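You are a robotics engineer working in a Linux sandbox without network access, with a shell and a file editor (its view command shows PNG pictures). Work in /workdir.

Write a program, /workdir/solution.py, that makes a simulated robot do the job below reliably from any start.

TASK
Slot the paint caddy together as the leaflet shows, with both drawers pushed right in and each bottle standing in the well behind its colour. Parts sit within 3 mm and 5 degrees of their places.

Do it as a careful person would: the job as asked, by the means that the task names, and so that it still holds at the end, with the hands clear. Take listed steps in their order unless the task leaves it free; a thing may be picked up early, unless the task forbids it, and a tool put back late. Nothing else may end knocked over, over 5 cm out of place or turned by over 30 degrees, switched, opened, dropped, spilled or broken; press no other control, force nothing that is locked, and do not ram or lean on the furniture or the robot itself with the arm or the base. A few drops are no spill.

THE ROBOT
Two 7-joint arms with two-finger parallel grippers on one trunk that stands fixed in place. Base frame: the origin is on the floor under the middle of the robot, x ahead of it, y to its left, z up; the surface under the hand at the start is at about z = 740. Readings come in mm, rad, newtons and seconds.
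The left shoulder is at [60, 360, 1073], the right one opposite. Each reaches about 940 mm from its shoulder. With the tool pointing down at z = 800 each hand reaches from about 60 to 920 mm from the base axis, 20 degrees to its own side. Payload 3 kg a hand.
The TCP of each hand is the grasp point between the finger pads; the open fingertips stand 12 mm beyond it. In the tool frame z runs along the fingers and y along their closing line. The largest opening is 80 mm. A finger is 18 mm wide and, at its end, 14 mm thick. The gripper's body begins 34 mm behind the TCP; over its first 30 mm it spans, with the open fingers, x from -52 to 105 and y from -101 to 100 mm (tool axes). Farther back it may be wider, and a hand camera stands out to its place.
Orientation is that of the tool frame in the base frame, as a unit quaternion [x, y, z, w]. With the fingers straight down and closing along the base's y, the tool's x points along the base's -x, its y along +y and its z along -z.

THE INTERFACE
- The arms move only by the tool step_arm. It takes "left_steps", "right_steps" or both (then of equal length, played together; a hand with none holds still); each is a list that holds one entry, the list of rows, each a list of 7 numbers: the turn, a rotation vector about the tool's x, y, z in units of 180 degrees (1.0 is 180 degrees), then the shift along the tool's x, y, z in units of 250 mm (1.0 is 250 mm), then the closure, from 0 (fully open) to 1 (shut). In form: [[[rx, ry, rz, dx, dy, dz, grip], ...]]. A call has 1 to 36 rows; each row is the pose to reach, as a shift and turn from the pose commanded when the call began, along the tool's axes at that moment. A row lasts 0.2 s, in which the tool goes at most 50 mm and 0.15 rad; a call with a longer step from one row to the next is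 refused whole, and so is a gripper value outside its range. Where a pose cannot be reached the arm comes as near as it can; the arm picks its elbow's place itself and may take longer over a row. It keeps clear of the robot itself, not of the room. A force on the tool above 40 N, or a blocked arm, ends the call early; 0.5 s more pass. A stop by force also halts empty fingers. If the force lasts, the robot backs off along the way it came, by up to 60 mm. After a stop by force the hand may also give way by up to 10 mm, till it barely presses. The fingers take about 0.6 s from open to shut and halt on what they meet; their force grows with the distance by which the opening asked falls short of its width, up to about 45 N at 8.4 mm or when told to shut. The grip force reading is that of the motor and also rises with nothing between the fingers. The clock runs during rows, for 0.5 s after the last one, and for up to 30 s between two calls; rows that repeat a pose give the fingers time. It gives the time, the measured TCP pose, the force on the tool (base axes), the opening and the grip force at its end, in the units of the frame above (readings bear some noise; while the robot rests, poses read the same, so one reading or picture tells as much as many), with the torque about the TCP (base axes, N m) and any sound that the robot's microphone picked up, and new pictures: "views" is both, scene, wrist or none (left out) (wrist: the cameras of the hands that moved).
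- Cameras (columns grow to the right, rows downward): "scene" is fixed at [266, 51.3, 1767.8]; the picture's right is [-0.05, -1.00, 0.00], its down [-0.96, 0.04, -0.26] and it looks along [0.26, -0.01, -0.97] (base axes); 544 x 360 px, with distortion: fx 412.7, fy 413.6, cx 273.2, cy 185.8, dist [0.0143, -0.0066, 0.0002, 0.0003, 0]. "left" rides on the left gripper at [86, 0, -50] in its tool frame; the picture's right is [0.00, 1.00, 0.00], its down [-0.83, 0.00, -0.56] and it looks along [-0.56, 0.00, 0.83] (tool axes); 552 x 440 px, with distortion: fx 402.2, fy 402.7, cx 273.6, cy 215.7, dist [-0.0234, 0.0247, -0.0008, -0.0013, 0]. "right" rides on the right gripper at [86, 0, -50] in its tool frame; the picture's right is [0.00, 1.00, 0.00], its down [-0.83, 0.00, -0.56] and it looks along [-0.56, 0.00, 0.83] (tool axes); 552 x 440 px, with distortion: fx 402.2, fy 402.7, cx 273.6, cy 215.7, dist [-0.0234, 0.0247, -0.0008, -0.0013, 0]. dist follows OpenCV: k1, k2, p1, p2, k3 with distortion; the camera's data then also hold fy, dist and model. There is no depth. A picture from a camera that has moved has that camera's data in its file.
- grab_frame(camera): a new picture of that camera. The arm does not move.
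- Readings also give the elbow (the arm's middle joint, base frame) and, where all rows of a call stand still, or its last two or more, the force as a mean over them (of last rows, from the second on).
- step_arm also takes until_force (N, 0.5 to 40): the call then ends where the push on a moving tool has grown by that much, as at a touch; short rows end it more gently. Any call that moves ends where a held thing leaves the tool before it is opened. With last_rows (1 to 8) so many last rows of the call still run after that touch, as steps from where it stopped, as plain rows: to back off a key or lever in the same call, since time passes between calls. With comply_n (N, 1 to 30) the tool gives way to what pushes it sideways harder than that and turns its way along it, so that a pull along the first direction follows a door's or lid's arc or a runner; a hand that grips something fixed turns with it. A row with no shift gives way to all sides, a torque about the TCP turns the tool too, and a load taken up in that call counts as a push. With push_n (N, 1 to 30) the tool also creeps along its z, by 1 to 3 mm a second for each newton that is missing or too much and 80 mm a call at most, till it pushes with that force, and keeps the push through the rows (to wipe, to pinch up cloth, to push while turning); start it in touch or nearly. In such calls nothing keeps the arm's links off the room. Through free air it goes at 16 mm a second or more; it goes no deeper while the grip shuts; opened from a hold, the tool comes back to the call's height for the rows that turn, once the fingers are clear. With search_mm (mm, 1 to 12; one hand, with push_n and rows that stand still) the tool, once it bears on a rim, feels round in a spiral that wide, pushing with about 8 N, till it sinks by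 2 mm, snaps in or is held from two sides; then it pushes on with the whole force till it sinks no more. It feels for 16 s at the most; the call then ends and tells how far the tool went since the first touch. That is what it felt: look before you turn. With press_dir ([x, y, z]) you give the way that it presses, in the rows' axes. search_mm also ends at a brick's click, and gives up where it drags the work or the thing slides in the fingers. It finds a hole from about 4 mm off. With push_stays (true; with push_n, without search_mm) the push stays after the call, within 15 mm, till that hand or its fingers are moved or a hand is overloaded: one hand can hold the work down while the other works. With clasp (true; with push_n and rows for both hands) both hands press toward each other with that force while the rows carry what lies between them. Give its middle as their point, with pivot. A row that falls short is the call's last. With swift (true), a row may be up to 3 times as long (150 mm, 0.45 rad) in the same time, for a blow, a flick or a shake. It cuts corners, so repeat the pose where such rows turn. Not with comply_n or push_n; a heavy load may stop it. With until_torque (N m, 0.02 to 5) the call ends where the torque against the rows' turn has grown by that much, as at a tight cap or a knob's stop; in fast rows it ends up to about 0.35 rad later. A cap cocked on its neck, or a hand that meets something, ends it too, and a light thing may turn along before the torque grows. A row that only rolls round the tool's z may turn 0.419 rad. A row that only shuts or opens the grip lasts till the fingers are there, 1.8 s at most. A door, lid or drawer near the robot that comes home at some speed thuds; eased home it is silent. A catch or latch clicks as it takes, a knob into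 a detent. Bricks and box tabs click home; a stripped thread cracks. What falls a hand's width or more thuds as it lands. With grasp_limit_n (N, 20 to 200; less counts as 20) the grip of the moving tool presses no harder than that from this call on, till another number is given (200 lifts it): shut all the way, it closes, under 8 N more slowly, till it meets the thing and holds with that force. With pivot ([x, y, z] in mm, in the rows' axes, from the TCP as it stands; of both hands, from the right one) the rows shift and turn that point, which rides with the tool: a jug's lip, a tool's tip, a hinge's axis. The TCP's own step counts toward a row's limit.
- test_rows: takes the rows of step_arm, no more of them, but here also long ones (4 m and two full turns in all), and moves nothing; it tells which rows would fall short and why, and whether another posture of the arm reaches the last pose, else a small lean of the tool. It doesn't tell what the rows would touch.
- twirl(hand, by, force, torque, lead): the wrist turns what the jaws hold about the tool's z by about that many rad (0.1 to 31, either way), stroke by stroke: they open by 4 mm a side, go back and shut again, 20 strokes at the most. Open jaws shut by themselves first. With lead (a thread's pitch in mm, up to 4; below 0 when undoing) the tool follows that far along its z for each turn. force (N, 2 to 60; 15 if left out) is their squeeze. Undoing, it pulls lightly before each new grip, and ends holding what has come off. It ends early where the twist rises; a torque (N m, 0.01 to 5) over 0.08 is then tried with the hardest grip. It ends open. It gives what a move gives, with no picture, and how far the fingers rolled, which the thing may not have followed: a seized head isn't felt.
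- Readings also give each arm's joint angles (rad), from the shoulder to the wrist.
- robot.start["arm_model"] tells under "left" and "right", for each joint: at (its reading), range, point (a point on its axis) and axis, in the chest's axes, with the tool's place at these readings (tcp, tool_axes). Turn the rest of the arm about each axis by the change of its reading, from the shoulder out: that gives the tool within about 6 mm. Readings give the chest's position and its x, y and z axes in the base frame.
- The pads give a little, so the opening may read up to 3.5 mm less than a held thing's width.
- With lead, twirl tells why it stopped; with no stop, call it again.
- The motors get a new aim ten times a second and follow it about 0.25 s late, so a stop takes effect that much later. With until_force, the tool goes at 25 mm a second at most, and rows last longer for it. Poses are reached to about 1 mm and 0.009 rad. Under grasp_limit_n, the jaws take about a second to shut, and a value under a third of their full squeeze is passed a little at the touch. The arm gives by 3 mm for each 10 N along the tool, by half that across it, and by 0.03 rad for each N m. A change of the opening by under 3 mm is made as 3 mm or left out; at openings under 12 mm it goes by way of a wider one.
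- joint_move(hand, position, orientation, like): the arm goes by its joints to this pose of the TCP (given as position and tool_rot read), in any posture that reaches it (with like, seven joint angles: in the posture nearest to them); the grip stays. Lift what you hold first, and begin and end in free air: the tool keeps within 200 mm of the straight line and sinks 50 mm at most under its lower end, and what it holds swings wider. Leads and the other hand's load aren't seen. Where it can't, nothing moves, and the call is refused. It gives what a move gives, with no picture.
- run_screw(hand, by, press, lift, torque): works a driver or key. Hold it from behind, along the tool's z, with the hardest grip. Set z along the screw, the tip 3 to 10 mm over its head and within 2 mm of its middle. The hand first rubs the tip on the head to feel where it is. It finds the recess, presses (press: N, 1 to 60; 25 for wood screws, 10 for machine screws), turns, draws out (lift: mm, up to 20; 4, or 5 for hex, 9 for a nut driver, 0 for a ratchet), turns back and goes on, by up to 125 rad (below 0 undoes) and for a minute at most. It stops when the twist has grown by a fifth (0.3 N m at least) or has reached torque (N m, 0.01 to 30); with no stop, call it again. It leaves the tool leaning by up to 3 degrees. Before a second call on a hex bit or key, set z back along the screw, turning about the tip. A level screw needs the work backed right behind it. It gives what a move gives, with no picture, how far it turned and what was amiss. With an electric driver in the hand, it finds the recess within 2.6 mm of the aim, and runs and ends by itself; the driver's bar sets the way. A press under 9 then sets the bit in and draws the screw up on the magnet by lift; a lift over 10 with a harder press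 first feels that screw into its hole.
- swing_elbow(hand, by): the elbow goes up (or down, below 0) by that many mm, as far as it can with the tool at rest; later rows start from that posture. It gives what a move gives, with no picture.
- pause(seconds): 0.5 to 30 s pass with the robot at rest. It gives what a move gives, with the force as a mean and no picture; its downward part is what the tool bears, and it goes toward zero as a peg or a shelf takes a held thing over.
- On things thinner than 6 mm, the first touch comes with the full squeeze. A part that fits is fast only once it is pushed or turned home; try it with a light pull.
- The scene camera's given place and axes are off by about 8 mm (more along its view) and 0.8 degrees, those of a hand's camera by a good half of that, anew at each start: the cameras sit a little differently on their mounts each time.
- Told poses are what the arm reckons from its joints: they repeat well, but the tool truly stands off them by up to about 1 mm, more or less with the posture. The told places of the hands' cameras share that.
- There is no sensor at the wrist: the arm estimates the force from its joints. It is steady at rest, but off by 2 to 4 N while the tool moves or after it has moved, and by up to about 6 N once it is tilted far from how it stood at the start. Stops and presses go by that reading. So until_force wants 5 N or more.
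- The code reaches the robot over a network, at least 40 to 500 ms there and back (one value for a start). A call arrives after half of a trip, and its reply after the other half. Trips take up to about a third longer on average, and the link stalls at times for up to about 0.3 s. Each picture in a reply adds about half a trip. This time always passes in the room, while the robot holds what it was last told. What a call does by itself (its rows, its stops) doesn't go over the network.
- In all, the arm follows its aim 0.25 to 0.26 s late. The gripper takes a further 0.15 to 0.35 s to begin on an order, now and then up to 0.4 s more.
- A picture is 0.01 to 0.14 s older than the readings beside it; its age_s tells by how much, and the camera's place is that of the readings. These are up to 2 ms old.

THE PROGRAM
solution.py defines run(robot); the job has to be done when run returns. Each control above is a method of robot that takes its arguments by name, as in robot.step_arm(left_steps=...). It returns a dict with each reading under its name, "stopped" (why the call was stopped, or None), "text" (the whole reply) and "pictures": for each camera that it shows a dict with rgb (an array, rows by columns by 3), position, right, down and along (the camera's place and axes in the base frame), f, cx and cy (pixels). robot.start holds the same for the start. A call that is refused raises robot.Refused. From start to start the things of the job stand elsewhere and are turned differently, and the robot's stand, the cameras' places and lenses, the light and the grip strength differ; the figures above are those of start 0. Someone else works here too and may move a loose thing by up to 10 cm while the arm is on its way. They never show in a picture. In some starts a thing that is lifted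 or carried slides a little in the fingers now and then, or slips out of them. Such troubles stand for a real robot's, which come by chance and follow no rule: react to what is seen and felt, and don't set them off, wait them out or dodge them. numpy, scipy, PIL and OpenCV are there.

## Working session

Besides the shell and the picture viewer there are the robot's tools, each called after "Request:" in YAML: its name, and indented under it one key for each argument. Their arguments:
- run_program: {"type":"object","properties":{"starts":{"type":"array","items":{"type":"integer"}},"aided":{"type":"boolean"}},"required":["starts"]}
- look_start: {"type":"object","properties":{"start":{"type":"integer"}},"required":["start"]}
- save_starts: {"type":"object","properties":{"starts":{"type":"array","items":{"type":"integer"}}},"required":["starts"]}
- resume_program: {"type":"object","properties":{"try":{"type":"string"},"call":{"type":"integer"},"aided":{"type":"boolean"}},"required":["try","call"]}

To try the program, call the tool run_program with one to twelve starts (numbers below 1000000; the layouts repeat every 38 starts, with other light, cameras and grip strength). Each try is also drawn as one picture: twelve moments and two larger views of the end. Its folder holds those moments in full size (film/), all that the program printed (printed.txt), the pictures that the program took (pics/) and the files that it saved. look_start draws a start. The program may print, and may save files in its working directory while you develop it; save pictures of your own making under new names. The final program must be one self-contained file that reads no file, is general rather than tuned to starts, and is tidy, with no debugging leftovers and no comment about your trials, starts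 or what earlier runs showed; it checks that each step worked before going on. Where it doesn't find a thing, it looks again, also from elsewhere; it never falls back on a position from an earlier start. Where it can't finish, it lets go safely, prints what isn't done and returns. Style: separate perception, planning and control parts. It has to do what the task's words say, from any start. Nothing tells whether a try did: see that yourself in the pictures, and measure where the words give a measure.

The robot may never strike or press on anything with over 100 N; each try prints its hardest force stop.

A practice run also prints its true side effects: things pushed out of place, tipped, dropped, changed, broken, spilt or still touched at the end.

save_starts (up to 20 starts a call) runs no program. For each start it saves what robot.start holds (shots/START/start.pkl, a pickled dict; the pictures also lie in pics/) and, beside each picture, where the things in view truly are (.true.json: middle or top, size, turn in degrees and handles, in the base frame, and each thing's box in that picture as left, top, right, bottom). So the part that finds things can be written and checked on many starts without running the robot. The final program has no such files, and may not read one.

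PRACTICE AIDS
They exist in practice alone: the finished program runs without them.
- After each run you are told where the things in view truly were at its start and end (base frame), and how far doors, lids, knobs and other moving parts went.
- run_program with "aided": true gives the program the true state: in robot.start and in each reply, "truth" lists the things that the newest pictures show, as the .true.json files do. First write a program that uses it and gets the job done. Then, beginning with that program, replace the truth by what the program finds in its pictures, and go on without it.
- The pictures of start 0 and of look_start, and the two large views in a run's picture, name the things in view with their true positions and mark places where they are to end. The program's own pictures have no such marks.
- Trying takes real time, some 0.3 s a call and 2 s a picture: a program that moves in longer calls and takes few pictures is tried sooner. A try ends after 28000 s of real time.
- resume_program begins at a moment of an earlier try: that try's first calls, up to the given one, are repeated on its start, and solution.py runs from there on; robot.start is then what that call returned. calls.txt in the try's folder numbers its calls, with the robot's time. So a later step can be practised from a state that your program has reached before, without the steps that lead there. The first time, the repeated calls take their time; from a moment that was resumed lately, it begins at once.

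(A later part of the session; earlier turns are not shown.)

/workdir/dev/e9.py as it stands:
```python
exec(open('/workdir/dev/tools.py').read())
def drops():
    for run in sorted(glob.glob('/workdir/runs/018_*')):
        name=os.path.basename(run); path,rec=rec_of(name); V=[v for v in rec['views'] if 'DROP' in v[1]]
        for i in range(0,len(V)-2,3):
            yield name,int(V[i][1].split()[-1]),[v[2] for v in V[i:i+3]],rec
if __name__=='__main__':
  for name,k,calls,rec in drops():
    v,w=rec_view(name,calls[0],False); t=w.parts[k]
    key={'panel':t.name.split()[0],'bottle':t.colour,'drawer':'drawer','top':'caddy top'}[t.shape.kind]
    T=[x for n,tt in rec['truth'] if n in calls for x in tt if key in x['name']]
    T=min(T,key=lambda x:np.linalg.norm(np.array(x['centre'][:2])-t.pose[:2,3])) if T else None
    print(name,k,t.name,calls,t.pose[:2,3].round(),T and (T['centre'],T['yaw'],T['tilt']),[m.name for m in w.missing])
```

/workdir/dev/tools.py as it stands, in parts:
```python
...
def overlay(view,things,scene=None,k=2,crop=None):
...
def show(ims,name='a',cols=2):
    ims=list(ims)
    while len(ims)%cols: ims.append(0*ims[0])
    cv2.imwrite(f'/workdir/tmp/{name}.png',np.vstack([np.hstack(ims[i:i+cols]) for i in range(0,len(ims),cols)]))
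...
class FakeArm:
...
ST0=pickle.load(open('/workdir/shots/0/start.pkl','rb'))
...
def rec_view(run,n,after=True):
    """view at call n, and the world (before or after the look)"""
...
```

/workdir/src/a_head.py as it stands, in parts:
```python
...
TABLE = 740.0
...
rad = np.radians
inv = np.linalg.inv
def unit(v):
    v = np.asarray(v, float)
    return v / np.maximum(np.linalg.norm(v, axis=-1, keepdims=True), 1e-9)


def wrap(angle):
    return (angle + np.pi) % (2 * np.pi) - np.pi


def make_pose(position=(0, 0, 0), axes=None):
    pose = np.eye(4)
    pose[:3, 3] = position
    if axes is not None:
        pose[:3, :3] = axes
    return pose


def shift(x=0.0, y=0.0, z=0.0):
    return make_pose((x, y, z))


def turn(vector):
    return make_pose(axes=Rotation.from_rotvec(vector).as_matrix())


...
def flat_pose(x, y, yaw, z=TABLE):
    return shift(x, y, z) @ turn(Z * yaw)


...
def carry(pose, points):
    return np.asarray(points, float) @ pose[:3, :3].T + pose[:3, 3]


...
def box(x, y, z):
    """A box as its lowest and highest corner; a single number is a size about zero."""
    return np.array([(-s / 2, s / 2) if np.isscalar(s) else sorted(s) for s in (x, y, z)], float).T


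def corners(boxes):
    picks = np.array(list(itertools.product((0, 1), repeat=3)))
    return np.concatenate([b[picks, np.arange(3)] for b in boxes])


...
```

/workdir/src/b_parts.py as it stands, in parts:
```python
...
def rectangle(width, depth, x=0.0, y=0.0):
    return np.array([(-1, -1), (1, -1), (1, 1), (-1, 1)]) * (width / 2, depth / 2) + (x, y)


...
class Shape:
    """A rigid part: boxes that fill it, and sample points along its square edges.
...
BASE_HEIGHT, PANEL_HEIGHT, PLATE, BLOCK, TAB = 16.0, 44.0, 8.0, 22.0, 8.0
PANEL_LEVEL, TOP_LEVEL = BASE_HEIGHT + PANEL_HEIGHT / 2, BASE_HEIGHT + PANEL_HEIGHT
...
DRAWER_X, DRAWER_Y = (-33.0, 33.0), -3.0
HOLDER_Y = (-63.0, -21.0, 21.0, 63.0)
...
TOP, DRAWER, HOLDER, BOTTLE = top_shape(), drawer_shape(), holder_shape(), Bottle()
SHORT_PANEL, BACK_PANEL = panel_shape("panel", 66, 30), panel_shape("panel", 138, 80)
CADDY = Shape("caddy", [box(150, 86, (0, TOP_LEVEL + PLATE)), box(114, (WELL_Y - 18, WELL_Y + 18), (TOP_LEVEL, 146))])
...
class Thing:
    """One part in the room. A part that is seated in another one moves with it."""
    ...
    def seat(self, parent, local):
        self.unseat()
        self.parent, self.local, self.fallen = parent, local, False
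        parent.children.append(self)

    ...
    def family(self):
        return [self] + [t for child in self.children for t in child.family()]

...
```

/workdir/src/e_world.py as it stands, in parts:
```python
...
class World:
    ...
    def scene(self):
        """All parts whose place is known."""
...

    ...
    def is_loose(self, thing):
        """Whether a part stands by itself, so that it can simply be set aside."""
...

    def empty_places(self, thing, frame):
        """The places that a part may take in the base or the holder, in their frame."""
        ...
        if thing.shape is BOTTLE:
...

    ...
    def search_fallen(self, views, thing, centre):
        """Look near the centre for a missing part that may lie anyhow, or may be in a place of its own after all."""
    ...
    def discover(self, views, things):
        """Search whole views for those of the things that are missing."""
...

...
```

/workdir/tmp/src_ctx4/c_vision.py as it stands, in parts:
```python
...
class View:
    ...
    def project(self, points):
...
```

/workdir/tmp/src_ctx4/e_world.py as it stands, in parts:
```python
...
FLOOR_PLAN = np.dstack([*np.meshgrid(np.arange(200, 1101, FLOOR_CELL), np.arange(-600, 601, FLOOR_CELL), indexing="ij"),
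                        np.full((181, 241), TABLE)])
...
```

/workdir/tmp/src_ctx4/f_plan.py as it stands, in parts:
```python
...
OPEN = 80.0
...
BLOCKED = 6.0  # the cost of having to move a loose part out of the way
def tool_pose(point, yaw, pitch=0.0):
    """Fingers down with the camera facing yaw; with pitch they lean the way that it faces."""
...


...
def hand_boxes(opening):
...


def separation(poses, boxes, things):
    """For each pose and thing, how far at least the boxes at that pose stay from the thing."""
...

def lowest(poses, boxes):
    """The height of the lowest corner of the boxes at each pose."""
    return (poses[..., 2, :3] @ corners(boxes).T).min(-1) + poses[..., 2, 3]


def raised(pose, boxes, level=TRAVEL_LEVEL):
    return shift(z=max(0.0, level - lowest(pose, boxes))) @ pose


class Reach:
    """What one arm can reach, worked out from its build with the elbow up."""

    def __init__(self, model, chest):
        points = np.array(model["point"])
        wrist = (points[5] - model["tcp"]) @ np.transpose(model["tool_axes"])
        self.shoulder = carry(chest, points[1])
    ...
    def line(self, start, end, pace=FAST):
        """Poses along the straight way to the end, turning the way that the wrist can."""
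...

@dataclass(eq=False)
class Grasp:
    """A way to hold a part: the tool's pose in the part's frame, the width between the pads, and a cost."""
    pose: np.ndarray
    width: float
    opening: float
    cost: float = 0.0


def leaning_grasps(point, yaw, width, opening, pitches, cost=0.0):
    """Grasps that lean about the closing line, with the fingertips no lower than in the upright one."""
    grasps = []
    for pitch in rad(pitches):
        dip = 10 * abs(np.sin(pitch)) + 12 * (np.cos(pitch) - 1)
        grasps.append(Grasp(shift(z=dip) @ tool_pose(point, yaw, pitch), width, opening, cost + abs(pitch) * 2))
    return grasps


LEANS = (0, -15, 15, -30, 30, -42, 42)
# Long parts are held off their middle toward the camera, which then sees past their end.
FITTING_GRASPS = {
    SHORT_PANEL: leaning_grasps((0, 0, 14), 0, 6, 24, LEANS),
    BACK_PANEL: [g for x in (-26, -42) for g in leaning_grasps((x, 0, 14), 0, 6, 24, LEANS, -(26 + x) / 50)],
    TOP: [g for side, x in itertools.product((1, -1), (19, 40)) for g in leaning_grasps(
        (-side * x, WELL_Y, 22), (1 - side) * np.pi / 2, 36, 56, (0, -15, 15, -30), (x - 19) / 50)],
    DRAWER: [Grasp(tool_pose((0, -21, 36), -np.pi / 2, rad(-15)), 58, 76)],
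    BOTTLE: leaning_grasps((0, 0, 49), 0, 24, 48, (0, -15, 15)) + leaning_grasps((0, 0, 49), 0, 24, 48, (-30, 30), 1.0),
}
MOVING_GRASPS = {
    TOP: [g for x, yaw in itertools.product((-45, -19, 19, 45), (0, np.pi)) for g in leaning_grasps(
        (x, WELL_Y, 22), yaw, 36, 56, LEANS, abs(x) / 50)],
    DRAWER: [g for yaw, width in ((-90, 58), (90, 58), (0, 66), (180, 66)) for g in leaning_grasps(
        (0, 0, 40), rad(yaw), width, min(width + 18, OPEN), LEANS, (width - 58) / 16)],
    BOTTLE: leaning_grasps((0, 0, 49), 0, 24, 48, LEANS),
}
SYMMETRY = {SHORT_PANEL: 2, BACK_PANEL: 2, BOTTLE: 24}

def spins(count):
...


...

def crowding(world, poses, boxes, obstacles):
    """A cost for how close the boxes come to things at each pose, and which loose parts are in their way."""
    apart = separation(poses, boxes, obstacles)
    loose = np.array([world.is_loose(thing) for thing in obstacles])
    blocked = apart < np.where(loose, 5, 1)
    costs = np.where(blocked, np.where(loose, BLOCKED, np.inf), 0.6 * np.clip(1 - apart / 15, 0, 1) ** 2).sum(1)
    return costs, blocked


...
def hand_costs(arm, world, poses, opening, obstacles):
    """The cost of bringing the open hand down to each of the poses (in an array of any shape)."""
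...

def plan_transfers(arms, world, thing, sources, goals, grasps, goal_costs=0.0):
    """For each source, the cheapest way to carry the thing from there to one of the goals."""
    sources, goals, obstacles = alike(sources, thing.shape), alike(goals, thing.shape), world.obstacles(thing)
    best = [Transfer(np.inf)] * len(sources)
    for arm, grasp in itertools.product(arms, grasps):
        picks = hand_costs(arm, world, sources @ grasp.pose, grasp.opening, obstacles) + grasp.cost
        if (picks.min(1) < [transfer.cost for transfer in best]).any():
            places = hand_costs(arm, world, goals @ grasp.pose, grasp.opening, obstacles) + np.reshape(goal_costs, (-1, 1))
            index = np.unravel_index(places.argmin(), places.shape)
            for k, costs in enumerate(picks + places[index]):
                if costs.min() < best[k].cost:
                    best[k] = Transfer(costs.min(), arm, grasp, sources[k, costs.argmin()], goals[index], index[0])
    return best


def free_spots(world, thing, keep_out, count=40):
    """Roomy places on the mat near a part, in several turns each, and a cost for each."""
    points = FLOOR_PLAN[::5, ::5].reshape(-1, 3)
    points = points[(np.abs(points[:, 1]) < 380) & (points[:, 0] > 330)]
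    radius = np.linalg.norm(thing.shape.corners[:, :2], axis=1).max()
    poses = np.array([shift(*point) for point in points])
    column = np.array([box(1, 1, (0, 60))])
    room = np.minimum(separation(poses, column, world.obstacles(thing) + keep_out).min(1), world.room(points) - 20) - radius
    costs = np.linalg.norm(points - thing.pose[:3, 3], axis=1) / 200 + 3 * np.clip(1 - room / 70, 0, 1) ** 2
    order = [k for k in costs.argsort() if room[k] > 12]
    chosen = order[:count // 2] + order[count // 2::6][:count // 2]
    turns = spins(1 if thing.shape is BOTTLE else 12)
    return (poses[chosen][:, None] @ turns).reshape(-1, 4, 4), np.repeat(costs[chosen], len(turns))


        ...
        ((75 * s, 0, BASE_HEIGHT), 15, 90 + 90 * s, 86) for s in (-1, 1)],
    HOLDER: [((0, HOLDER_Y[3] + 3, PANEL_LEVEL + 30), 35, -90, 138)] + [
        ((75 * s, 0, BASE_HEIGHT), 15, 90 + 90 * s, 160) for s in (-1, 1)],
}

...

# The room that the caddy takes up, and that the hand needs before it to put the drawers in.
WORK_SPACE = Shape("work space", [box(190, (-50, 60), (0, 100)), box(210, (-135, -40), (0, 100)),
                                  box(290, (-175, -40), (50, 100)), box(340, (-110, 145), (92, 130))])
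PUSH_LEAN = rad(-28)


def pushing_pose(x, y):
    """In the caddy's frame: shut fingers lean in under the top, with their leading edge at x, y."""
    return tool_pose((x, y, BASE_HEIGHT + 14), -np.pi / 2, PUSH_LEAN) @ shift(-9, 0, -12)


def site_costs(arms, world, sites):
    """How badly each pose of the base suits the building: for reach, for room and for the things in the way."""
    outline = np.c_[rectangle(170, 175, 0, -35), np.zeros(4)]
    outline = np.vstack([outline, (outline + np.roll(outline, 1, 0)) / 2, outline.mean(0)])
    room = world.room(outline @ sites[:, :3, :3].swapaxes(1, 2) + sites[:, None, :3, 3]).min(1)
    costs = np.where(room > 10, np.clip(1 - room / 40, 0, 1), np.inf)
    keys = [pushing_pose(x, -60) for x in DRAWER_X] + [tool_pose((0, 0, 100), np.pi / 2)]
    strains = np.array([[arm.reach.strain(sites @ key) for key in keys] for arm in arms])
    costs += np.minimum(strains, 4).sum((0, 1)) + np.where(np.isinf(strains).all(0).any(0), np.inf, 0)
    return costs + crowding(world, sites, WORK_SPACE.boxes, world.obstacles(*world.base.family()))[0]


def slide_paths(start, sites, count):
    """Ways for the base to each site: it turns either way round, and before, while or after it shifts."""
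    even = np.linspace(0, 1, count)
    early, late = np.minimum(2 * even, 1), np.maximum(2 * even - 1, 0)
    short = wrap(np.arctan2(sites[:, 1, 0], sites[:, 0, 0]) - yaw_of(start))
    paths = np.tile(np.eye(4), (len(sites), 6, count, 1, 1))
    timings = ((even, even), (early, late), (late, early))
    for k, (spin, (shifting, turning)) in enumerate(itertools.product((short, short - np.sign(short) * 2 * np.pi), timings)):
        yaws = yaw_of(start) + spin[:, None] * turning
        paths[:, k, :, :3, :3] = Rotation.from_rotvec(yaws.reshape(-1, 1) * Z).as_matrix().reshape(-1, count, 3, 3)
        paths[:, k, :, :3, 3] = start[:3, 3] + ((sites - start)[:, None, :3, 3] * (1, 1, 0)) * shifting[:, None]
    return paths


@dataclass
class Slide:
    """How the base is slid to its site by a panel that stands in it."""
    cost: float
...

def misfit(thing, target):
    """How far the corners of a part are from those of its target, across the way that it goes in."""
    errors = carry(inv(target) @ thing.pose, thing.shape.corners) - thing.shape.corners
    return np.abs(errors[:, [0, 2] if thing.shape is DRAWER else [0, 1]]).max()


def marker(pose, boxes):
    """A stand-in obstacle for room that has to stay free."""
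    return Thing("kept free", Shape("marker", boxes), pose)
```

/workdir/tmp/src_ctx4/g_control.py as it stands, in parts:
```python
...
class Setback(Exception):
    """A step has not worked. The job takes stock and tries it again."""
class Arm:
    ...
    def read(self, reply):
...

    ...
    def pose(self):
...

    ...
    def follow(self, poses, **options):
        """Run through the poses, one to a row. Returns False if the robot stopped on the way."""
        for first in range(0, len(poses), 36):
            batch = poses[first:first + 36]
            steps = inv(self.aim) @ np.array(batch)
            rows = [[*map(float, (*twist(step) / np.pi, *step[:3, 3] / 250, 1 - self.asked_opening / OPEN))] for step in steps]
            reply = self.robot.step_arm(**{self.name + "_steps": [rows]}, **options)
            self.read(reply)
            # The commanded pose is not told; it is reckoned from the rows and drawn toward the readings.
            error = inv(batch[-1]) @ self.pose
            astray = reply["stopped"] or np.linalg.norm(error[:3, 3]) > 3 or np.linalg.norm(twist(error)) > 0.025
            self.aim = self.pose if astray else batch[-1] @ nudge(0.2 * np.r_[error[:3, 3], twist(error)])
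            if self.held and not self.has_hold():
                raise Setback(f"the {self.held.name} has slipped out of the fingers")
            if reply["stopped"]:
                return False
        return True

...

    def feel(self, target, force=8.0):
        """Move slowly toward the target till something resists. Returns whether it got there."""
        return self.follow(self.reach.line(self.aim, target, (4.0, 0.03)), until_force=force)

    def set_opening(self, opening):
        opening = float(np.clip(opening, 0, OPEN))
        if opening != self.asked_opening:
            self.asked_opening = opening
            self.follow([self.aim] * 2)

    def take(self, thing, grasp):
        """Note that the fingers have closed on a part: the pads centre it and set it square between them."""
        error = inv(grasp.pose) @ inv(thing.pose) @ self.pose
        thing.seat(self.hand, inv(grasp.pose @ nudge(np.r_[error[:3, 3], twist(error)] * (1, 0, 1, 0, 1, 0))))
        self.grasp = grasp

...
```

```bash
cd /workdir && python - <<'E'
def sub(path, old, new):
    s=open(path).read(); assert s.count(old)==1, (path, s.count(old), old[:60]); open(path,'w').write(s.replace(old,new))
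def between(path, a, b, new):
    s=open(path).read(); i=s.index(a); j=s.index(b,i) if b else len(s); open(path,'w').write(s[:i]+new+s[j:])
F='src/f_plan.py'
between(F,'def lowest(','def raised(','''def marker(pose, boxes):
    """A stand-in obstacle, for the other hand or for room that has to stay free."""
    return Thing("marker", Shape("marker", boxes), pose)


''')
sub(F,'''    return shift(z=max(0.0, level - lowest(pose, boxes))) @ pose

''','''    return shift(z=max(0.0, level - lowest(pose, boxes))) @ pose


def backed_off(tool, distance):
    """The tool's pose, drawn back as nearly upward as the plane of its pads allows."""
    across = tool[:3, 1]
    return shift(*distance * unit(Z - across[2] * across)) @ tool

''')
sub(F,'''LEANS = (0, -15''','''def lying_grasps(point, up, across, width, depths):
    """Grasps over a face that is up when the part lies, with the fingertips reaching these depths below it."""
    face = make_pose(point, np.c_[np.cross(across, up), across, up])
    return [Grasp(face @ g.pose, width, g.opening, g.cost) for depth, yaw in itertools.product(depths, (0, np.pi))
            for g in leaning_grasps((0, 0, 12 - depth), yaw, width, min(width + 18, OPEN), LEANS[:5], 4 / depth)]


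LEANS = (0, -15''')
between(F,'SYMMETRY = {','def crowding(','''RESCUE_GRASPS = {
    SHORT_PANEL: [g for z, across, width in ((0, X, 66), (12, X, 66), (0, Z, 60))
                  for g in lying_grasps((0, 3, z), Y, across, width, (4.4, 7, 12))] + lying_grasps((33, 0, 0), X, Y, 6, (18,)),
    BACK_PANEL: [g for x, width in ((0, 60), (28, 60), (56, 44))
                 for g in lying_grasps((x, 3, 0), Y, Z, width, (4.4, 7, 12))] + lying_grasps((69, 0, 0), X, Y, 6, (18,)),
    DRAWER: [g for up, across in itertools.product((X, -X, Y, -Y, -Z), (X, Y, Z)) if not up @ across
             for g in lying_grasps(21 * Z + up * (29, 33, 21), up, across, across @ (58, 66, 42), (16,))],
    BOTTLE: [g for z in (18, 10) for g in lying_grasps((12, 0, z), X, Y, 24, (21.5, 18))],
}


def alike(poses, shape):
    """For each pose of a part, all those in which it looks the same."""
    return np.array(poses)[:, None] @ shape.symmetry


''')
between(F,'@dataclass\nclass Transfer','def plan_transfers','''def pick_costs(arms, world, thing, poses, grasps, obstacles):
    """For each pose of a part, the cost of the best way to take it there."""
    poses = alike(poses, thing.shape)
    return np.min([hand_costs(arm, world, poses @ grasp.pose, grasp.opening, obstacles).min(1) + grasp.cost
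                   for arm, grasp in itertools.product(arms, grasps)], axis=0)


@dataclass
class Transfer:
    """How a part gets from one place to another. Its pose at each end is the one of its alike poses that suits.

    If the other hand takes it over at the goal, that is the onward transfer.
    """
    cost: float
    arm: object = None
    grasp: Grasp = None
    source: np.ndarray = None
    goal: np.ndarray = None
    onward: object = None

    def legs(self):
        return [self] if self.onward is None else [self, self.onward]


''')
sub(F,'sources[k, costs.argmin()], goals[index], index[0])','sources[k, costs.argmin()], goals[index])')
between(F,'def free_spots','@dataclass\nclass Drag','''# The room that the caddy takes up, and that the hand needs before it to put the drawers in.
WORK_SPACE = np.array([box(190, (-50, 60), (0, 100)), box(210, (-135, -40), (0, 100)),
                       box(290, (-175, -40), (50, 100)), box(340, (-110, 145), (92, 130))])


def at_site(world, boxes):
    """A marker at the caddy's site, as a list that is empty till the site is chosen."""
    return [] if world.site is None else [marker(world.site, boxes)]


def free_spots(world, thing, keep_out, count=40):
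    """Roomy places on the mat near a part, in several turns each, and a cost for each."""
    points = FLOOR_PLAN[::5, ::5].reshape(-1, 3)
    points = points[(np.abs(points[:, 1]) < 380) & (points[:, 0] > 330)]
    radius = np.linalg.norm(thing.shape.corners[:, :2], axis=1).max()
    poses, column = np.array([shift(*point) for point in points]), np.array([box(1, 1, (0, 60))])
    obstacles = [*world.obstacles(thing), *keep_out, *at_site(world, WORK_SPACE)]
    room = np.minimum(separation(poses, column, obstacles).min(1), world.room(points) - 20) - radius
    costs = np.linalg.norm(points - thing.pose[:3, 3], axis=1) / 200 + 3 * np.clip(1 - room / 70, 0, 1) ** 2
    order = [k for k in costs.argsort() if room[k] > 12]
    chosen = order[:count // 2] + order[count // 2::6][:count // 2]
    turns = spins(1 if thing.shape is BOTTLE else 12)
    return (poses[chosen][:, None] @ turns).reshape(-1, 4, 4), np.repeat(costs[chosen], len(turns))


def resting_places(arms, world, thing, keep_out=()):
    """Where a part can wait for its turn, and a cost for each: a panel in the holder, any other on the mat."""
    if thing.shape.kind == "panel":
        slots = world.holder.pose @ np.reshape(world.empty_places(thing, world.holder), (-1, 4, 4))
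        return slots, crowding(world, slots, thing.shape.boxes, world.obstacles(thing, world.holder))[0]
    spots, costs = free_spots(world, thing, keep_out)
    obstacles = world.obstacles(thing) + at_site(world, CADDY.boxes)
    return spots, costs + np.minimum(pick_costs(arms, world, thing, spots, FITTING_GRASPS[thing.shape][:1], obstacles), 4)


def plan_parking(arms, world, thing, keep_out=(), goals=None):
    """How to set a loose part down elsewhere: out of the way, or where it can be taken on to one of the goals."""
    spots, costs = resting_places(arms, world, thing, keep_out)
    if goals is not None:
        costs = costs + [onward.cost for onward in plan_transfers(arms, world, thing, spots, goals, FITTING_GRASPS[thing.shape])]
    return plan_transfers(arms, world, thing, [thing.pose], spots, MOVING_GRASPS[thing.shape], costs)[0]


def is_hemmed_in(arms, world, thing):
    """Whether the finished caddy would keep the hands from a part that they can take now."""
    now, later = (pick_costs(arms, world, thing, [thing.pose], MOVING_GRASPS[thing.shape], world.obstacles(thing) + extra)[0]
                  for extra in ([], at_site(world, CADDY.boxes)))
    return later > now + 3


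def best_goal(arm, world, thing, grasp, goals, goal_costs):
    """The goal that is cheapest for a part held in this way, and its cost."""
    goals = alike(goals, thing.shape)
    costs = hand_costs(arm, world, goals @ grasp.pose, grasp.opening, world.obstacles(thing)) + goal_costs[:, None]
    return (goals.reshape(-1, 4, 4)[costs.argmin()], costs.min()) if costs.size else (None, np.inf)


STAND_OFF = 160.0
MEETINGS = np.array(list(itertools.product((430, 500, 570), rad((0, -25, 25)), rad((0, -20, -40)), rad((0, -15, 15)))))
MEETING_POSES = np.array([shift(x, 0, TABLE + 260) @ turn(Z * yaw) @ turn(Y * pitch) @ turn(X * roll)
                          for x, yaw, pitch, roll in MEETINGS])


def plan_meeting(giver, taker, given, taken):
    """Where a part goes from one hand to the other, given both tools' poses in its frame, and the cost."""
    down, across = unit(given[:3, 2] + taken[:3, 2]), taker.reach.side * unit(given[:3, 2] - taken[:3, 2])
    poses = MEETING_POSES @ inv(make_pose((given + taken)[:3, 3] / 2, np.c_[np.cross(down, across), across, -down]))
    costs = 0.5 * np.abs(MEETINGS[:, 1:]).sum(1)
    for arm, tool in ((giver, given), (taker, taken)):
        costs = costs + np.maximum(arm.reach.strain(poses @ tool), arm.reach.strain(poses @ tool @ shift(z=-STAND_OFF)))
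        costs[lowest(poses @ tool, hand_boxes(OPEN)) < TABLE + 170] = np.inf
    return poses[costs.argmin()], costs.min()


def rescue_picks(arm, world, thing, count=16):
    """The cheapest ways for a hand to pick up a part as it lies."""
    sources, obstacles, picks = alike([thing.pose], thing.shape)[0], world.obstacles(thing), []
    for grasp in RESCUE_GRASPS.get(thing.shape, []):
        for source in sources[(sources @ grasp.pose)[:, 2, 2] < -0.6]:
            way = np.array([backed_off(source @ grasp.pose, distance) for distance in (0, 15, 30)])
            cost = hand_costs(arm, world, way, grasp.opening, obstacles).max() + grasp.cost + abs(way[0, 2, 1])
            picks.append(Transfer(cost, arm, grasp, source))
    return sorted((pick for pick in picks if np.isfinite(pick.cost)), key=lambda pick: pick.cost)[:count]


def plan_rescue(arms, world, thing):
    """How a fallen part is stood up again: by one hand if it can, or else by handing it to the other."""
    goals, goal_costs = resting_places(arms, world, thing)
    grasps, symmetry = MOVING_GRASPS.get(thing.shape, FITTING_GRASPS[thing.shape]), thing.shape.symmetry
    best = plan_transfers(arms, world, thing, [thing.pose], goals, grasps, goal_costs)[0]
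    for giver, taker in (arms, arms[::-1]):
        places = [(grasp, *best_goal(taker, world, thing, grasp, goals, goal_costs)) for grasp in grasps]
        for pick, (grasp, goal, place_cost) in itertools.product(rescue_picks(giver, world, thing), places):
            cost, giving = 2 + pick.cost + place_cost + grasp.cost, [marker(pick.grasp.pose, hand_boxes(pick.grasp.opening))]
            for flip in symmetry[np.abs(symmetry[:, :3, :3] @ grasp.pose[:3, 2] @ pick.grasp.pose[:3, 2] + 0.2) < 0.35]:
                way = np.array([flip @ grasp.pose @ shift(z=-distance) for distance in (0, 25, 50)])
                if cost < best.cost and (room := separation(way, hand_boxes(grasp.opening), giving).min()) > 4:
                    meeting, strain = plan_meeting(giver, taker, pick.grasp.pose, way[0])
                    if (total := cost + strain + 5 / room) < best.cost:
                        onward = Transfer(place_cost, taker, grasp, meeting @ flip, goal)
                        best = Transfer(total, giver, pick.grasp, pick.source, meeting, onward)
    return best


''')
sub(F,'''    best = [Transfer(np.inf)] * len(sources)
    for arm, grasp in itertools.product(arms, grasps):
''','''    best = [Transfer(np.inf)] * len(sources)
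    for arm, grasp in itertools.product(arms, grasps) if len(goals) else ():
''')
sub(F,'''    HOLDER: [((0, HOLDER_Y[3] + 3, PANEL_LEVEL + 30), 35, -90, 138)] + [
        ((75 * s, 0, BASE_HEIGHT), 15, 90 + 90 * s, 160) for s in (-1, 1)],
''','')
between(F,'''# The room that the caddy takes up, and that the hand needs before it to put the drawers in.
WORK_SPACE = Shape''','PUSH_LEAN =','')
between(F,'def site_costs','def slide_paths','''def base_sites(arms, world):
    """Poses for the base, its present one first, and how badly each suits the building for reach and room."""
    sites = np.array([world.base.pose] + [flat_pose(x, y, rad(yaw)) for x, y, yaw in itertools.product(
        range(380, 721, 20), range(-160, 161, 20), range(-135, -44, 15))])
    outline = np.c_[rectangle(170, 175, 0, -35), np.zeros(4)]
    outline = np.vstack([outline, (outline + np.roll(outline, 1, 0)) / 2, outline.mean(0)])
    room = world.room(outline @ sites[:, :3, :3].swapaxes(1, 2) + sites[:, None, :3, 3]).min(1)
    costs = np.where(room > 10, np.clip(1 - room / 40, 0, 1), np.inf)
    keys = [pushing_pose(x, -60) for x in DRAWER_X] + [tool_pose((0, 0, 100), np.pi / 2)]
    strains = np.array([[arm.reach.strain(sites @ key) for key in keys] for arm in arms])
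    costs += np.minimum(strains, 4).sum((0, 1)) + np.where(np.isinf(strains).all(0).any(0), np.inf, 0)
    return sites, costs + crowding(world, sites, WORK_SPACE, world.obstacles(*world.base.family()))[0]


def holder_sites(arms, world):
    """Poses for the holder, its present one and some a little off it, and how hard its panels are to reach there."""
    holder = world.holder
    sites = np.array([holder.pose] + [shift(*distance * spin[:3, 0]) @ holder.pose for distance in (18, 34) for spin in spins(12)])
    costs = [pick_costs(arms, world, panel, sites @ panel.local, FITTING_GRASPS[panel.shape], [world.leaflet])
             for panel in holder.children]
    return sites, np.maximum(np.max(costs, axis=0) - 1, 0)


''')
sub(F,'"""Ways for the base to each site:','"""Ways to each site:')
between(F,'@dataclass\nclass Slide','def misfit','''@dataclass
class Slide:
    """How the base or the holder is slid along the table by a panel that stands in it."""
    cost: float
    arm: object = None
    grasp: Grasp = None
    path: np.ndarray = None


def plan_slide(arms, world, handle, sites, costs):
    """The best of the sites and the way there; no arm is named if the first one, the present, does well enough."""
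    carrier, count = handle.parent, 25
    obstacles, best = world.obstacles(*carrier.family()), Slide(costs[0] - 1)
    costs = costs + np.linalg.norm((sites - carrier.pose)[:, :2, 3], axis=1) / 400
    chosen = costs.argsort()[:150]
    paths = slide_paths(carrier.pose, sites[chosen], count)
    apart = separation(paths.reshape(-1, 4, 4), carrier.shape.boxes, obstacles).reshape(-1, count, len(obstacles))
    loose = np.array([world.is_loose(thing) for thing in obstacles])
    grazed = (apart < np.minimum(12, apart[:, :1] - 1)).any(1)
    turned = np.abs(wrap(np.diff(np.arctan2(paths[..., 1, 0], paths[..., 0, 0])))).sum(-1)
    totals = (costs[chosen, None] + 0.2 * turned).ravel() + np.where(grazed, np.where(loose, BLOCKED, np.inf), 0).sum(1)
    totals[world.room(paths[..., :3, 3]).min(-1).ravel() < min(90, world.room(carrier.pose[:3, 3]) - 10)] = np.inf
    grasps = [Grasp(spin @ g.pose, g.width, g.opening, g.cost) for g in FITTING_GRASPS[handle.shape] for spin in spins(2)]
    others = [thing for thing in carrier.family() if thing is not handle]
    grasps = [g for g in grasps if separation((handle.pose @ g.pose)[None], hand_boxes(g.opening), others).min() > 1]
    for k, arm, grasp in itertools.product(totals.argsort()[:200], arms, grasps):
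        if totals[k] + grasp.cost < best.cost:
            path = paths.reshape(-1, count, 4, 4)[k]
            hands = hand_costs(arm, world, path @ handle.local @ grasp.pose, grasp.opening, obstacles)
            best = min(best, Slide(totals[k] + grasp.cost + hands.max(), arm, grasp, path), key=lambda slide: slide.cost)
    return best


''')
between(F,'\n\ndef marker(pose, boxes):\n    """A stand-in obstacle for room',None,'\n\n')
G='src/g_control.py'
sub(G,'''            reply = self.robot.step_arm(**{self.name + "_steps": [rows]}, **options)
''','''            try:
                reply = self.robot.step_arm(**{self.name + "_steps": [rows]}, **options)
            except self.robot.Refused as refusal:
                raise Setback(f"a move of the {self.name} hand was refused: {refusal}") from refusal
''')
between(G,'    def feel(','    def set_opening','''    def feel(self, *waypoints, force=8.0):
        """Move slowly through the waypoints till something resists. Returns whether it got to the last."""
        legs = zip((self.aim, *waypoints), waypoints)
        return self.follow([pose for leg in legs for pose in self.reach.line(*leg, (4.0, 0.03))], until_force=force)

''')
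sub(G,'''    def take(self, thing, grasp):''','''    def close_on(self, grasp):
        """Shut the fingers. Returns whether they hold something of the width expected."""
        self.set_opening(0)
        return grasp.width - 4 < self.opening < grasp.width + 2.5

    def take(self, thing, grasp):''')
s=open(G).read().rstrip('\n')+'\n'; open(G,'w').write(s)
E
tail -5 src/f_plan.py; tail -3 src/d_detect.py
cat > tmp/v.py <<'E'
exec(open('/workdir/dev/e9.py').read().split("if __name__")[0])
out=[]; worlds={}
for idx,(name,k,calls,rec) in enumerate(drops()):
    vs=[rec_view(name,c,False)[0] for c in calls]; w=rec_view(name,calls[0],False)[1]; t=w.parts[k]
    found=worlds.setdefault(name,{})
    for kk,(p,f) in found.items():
        if w.parts[kk] in w.missing and kk!=k: w.parts[kk].pose=p; w.parts[kk].fallen=f; w.missing.remove(w.parts[kk])
    key={'panel':t.name.split()[0],'bottle':t.colour,'drawer':'drawer','top':'caddy top'}[t.shape.kind]
    t0=time.time(); c0=t.pose[:3,3]; w.discover(vs,[t]); how='stand'
    if t in w.missing: w.search_fallen(vs,t,c0); how='space'
    ok=t not in w.missing
    if ok: found[k]=(t.pose,t.fallen)
    c=carry(t.pose,(t.shape.corners.min(0)+t.shape.corners.max(0))/2)
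    T=[x for n,tt in rec['truth'] if n in calls for x in tt if key in x['name']]
    T=min(T,key=lambda x:np.linalg.norm(np.array(x['centre'])-c))
    print(idx,name[9:],t.name,how,ok,'F' if t.fallen else t.parent and t.parent.name,np.degrees(np.arccos(t.pose[2,2])).round(),T['tilt'],'err %.1f'%np.linalg.norm(c-T['centre']),'%.0fs'%(time.time()-t0),flush=True)
    out.append((name,k,calls,t.pose,t.fallen,ok))
pickle.dump(out,open('/workdir/tmp/found.pkl','wb'))
E
python tmp/v.py
```

```text
    """How far the corners of a part are from those of its target, across the way that it goes in."""
    errors = carry(inv(target) @ thing.pose, thing.shape.corners) - thing.shape.corners
    return np.abs(errors[:, [0, 2] if thing.shape is DRAWER else [0, 1]]).max()


    return best[0] > 0.35


0 0 back panel space True F 68.0 113 err 1.1 4s
1 0 short panel space True F 90.0 90 err 1.1 4s
2 0 short panel space True F 90.0 90 err 0.4 3s
3 0 short panel space True panel holder 0.0 0 err 1.3 3s
4 0 drawer stand True None 0.0 0 err 0.3 0s
5 0 red bottle space True F 91.0 90 err 1.2 8s
6 0 green bottle stand True None 0.0 90 err 42.3 0s
7 0 blue bottle space True F 91.0 90 err 1.3 7s
8 0 top stand True None 0.0 0 err 0.2 1s
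9 10 short panel space True F 91.0 90 err 0.9 3s
10 10 short panel space True F 152.0 29 err 0.7 3s
11 10 drawer stand True None 0.0 0 err 0.8 0s
12 10 red bottle stand True None 0.0 0 err 1.5 0s
13 10 green bottle stand True None 0.0 90 err 41.6 0s
14 10 blue bottle space True F 91.0 90 err 0.8 6s
15 10 top stand True None 0.0 0 err 0.6 1s
16 5 short panel space True F 90.0 90 err 0.7 3s
17 5 short panel space True F 90.0 90 err 0.3 3s
18 5 back panel space True F 117.0 63 err 1.2 3s
19 5 red bottle space True F 89.0 90 err 0.9 6s
20 5 green bottle space True F 91.0 90 err 0.7 6s
21 5 blue bottle space True F 89.0 90 err 0.4 6s
22 5 top stand True None 0.0 0 err 1.3 1s
23 7 back panel space True F 76.0 105 err 1.8 4s
24 7 short panel space True F 91.0 90 err 1.5 4s
25 7 short panel space True F 90.0 90 err 1.6 4s
26 7 short panel space True panel holder 0.0 0 err 1.8 3s
27 7 drawer stand True None 0.0 0 err 0.9 0s
28 7 red bottle space True F 91.0 90 err 2.6 6s
29 7 green bottle space True F 91.0 90 err 2.7 6s
30 7 blue bottle space True F 91.0 90 err 2.5 6s
31 7 top stand True None 0.0 0 err 0.4 1s
32 8 short panel space True F 116.0 116 err 1.3 4s
33 8 back panel space True F 121.0 59 err 1.2 4s
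34 8 drawer stand True None 0.0 0 err 0.5 0s
35 8 red bottle stand True None 0.0 90 err 39.0 0s
36 8 green bottle stand True None 0.0 0 err 1.0 0s
37 8 blue bottle space True F 90.0 90 err 1.0 7s
38 8 top stand True None 0.0 0 err 0.5 1s
```

```bash
cd /workdir && cat > dev/e12.py <<'E'
exec(open('/workdir/dev/tools.py').read())
arms=[FakeArm(n,ST0) for n in ('right','left')]
found=pickle.load(open('/workdir/tmp/found.pkl','rb')); prev={}
def lean(p): return round(np.degrees(np.arccos(-p[2,2])))
for idx,(name,k,calls,pose,fallen,ok) in enumerate(found):
    v,w=rec_view(name,calls[0],False); t=w.parts[k]; pv=prev.setdefault(name,{}); pv[k]=(pose,fallen)
    for kk,(p,f) in pv.items():
        o=w.parts[kk]
        if o in w.missing:
            w.missing.remove(o); o.pose=p; o.fallen=f
            if not f and o.shape.kind=='panel': o.seat(w.holder,inv(w.holder.pose)@p)
    if not fallen: continue
    t0=time.time(); P=plan_rescue(arms,w,t)
    msg=[f'{L.arm.name[0]} w{L.grasp.width} lean {lean(L.source@L.grasp.pose)}>{lean(L.goal@L.grasp.pose)} tcp {L.grasp.pose[:3,3].round()}' for L in P.legs()] if P.arm else ['NONE picks',[len(rescue_picks(a,w,t)) for a in arms],resting_places(arms,w,t)[1][:3]]
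    print(idx,t.name[:8],'%.1f'%P.cost,*msg,'%.0fs'%(time.time()-t0),flush=True)
E
python dev/e12.py
```

```text
0 back pan inf NONE picks [0, 0] [0.] 1s
1 short pa 2.0 l w6 lean 60>30 tcp [ 0.  0. 17.] 0s
2 short pa 4.0 r w66 lean 0>45 tcp [ 0. 11. 12.] l w6 lean 45>0 tcp [ 0.  0. 14.] 0s
5 red bott 8.6 r w24 lean 1>45 tcp [ 2.  0. 10.] l w24 lean 45>0 tcp [ 0.  0. 49.] 1s
7 blue bot 2.9 r w24 lean 6>45 tcp [ 6.  0. 10.] l w24 lean 45>0 tcp [ 0.  0. 49.] 1s
9 short pa 5.3 r w66 lean 16>53 tcp [ 0. 13.  0.] l w6 lean 53>0 tcp [ 0.  0. 14.] 0s
10 short pa 0.0 l w6 lean 28>0 tcp [ 0.  0. 14.] 0s
14 blue bot 3.4 r w24 lean 2>45 tcp [ 6.  0. 10.] l w24 lean 45>0 tcp [ 0.  0. 49.] 1s
16 short pa 3.8 r w6 lean 0>45 tcp [27.  0.  0.] l w6 lean 45>0 tcp [ 0.  0. 14.] 0s
17 short pa inf NONE picks [0, 0] [ 0. inf] 1s
18 back pan inf NONE picks [0, 0] [0.] 1s
19 red bott 4.6 r w24 lean 16>52 tcp [ 5.  0. 10.] l w24 lean 52>0 tcp [ 0.  0. 49.] 1s
20 green bo 5.3 r w24 lean 16>52 tcp [ 8.  0. 10.] l w24 lean 52>0 tcp [ 0.  0. 49.] 1s
21 blue bot 2.6 l w24 lean 1>45 tcp [ 2.  0. 10.] r w24 lean 45>0 tcp [ 0.  0. 49.] 1s
23 back pan 12.5 l w44 lean 15>45 tcp [56. 11.  0.] r w6 lean 45>30 tcp [-26.   0.  17.] 0s
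24 short pa inf NONE picks [0, 0] [0.] 1s
25 short pa 4.5 r w66 lean 15>53 tcp [ 0. 13. 12.] l w6 lean 53>0 tcp [ 0.  0. 14.] 0s
28 red bott 12.0 r w24 lean 31>45 tcp [ 9.  0. 10.] l w24 lean 45>30 tcp [ 0.  0. 52.] 1s
29 green bo inf NONE picks [0, 0] [0.4  0.42 0.38] 1s
30 blue bot inf NONE picks [0, 0] [0.86 0.92 0.96] 1s
32 short pa 4.0 r w66 lean 26>45 tcp [ 0. 11. 12.] l w6 lean 45>0 tcp [ 0.  0. 14.] 0s
33 back pan inf NONE picks [0, 0] [0.] 0s
37 blue bot inf NONE picks [0, 0] [1.06 1.08 1.1 ] 1s
```

```bash
cd /workdir && cat > tmp/v.py <<'E'
exec(open('/workdir/dev/tools.py').read())
found=pickle.load(open('/workdir/tmp/found.pkl','rb')); ims=[]
for idx in map(int,sys.argv[1:]):
    name,k,calls,pose,fallen,ok=found[idx]
    v,w=rec_view(name,calls[0],False); t=w.parts[k]; t.pose=pose
    im=overlay(v,[t],w.scene()+[t],k=1.3); u=(np.array([552,440])-v.project(pose[:3,3]))*1.3; x,y=np.clip(u-170,0,[717-340,572-340]).astype(int); ims.append(cv2.putText(im[y:y+340,x:x+340].copy(),f'{idx} {pose[:3,3].round()}',(4,14),0,.5,(0,255,255)))
show(ims,cols=4)
E
python tmp/v.py 0 17 18 24 29 30 33 37 1 16 23 28
```

```text
(no output)
```

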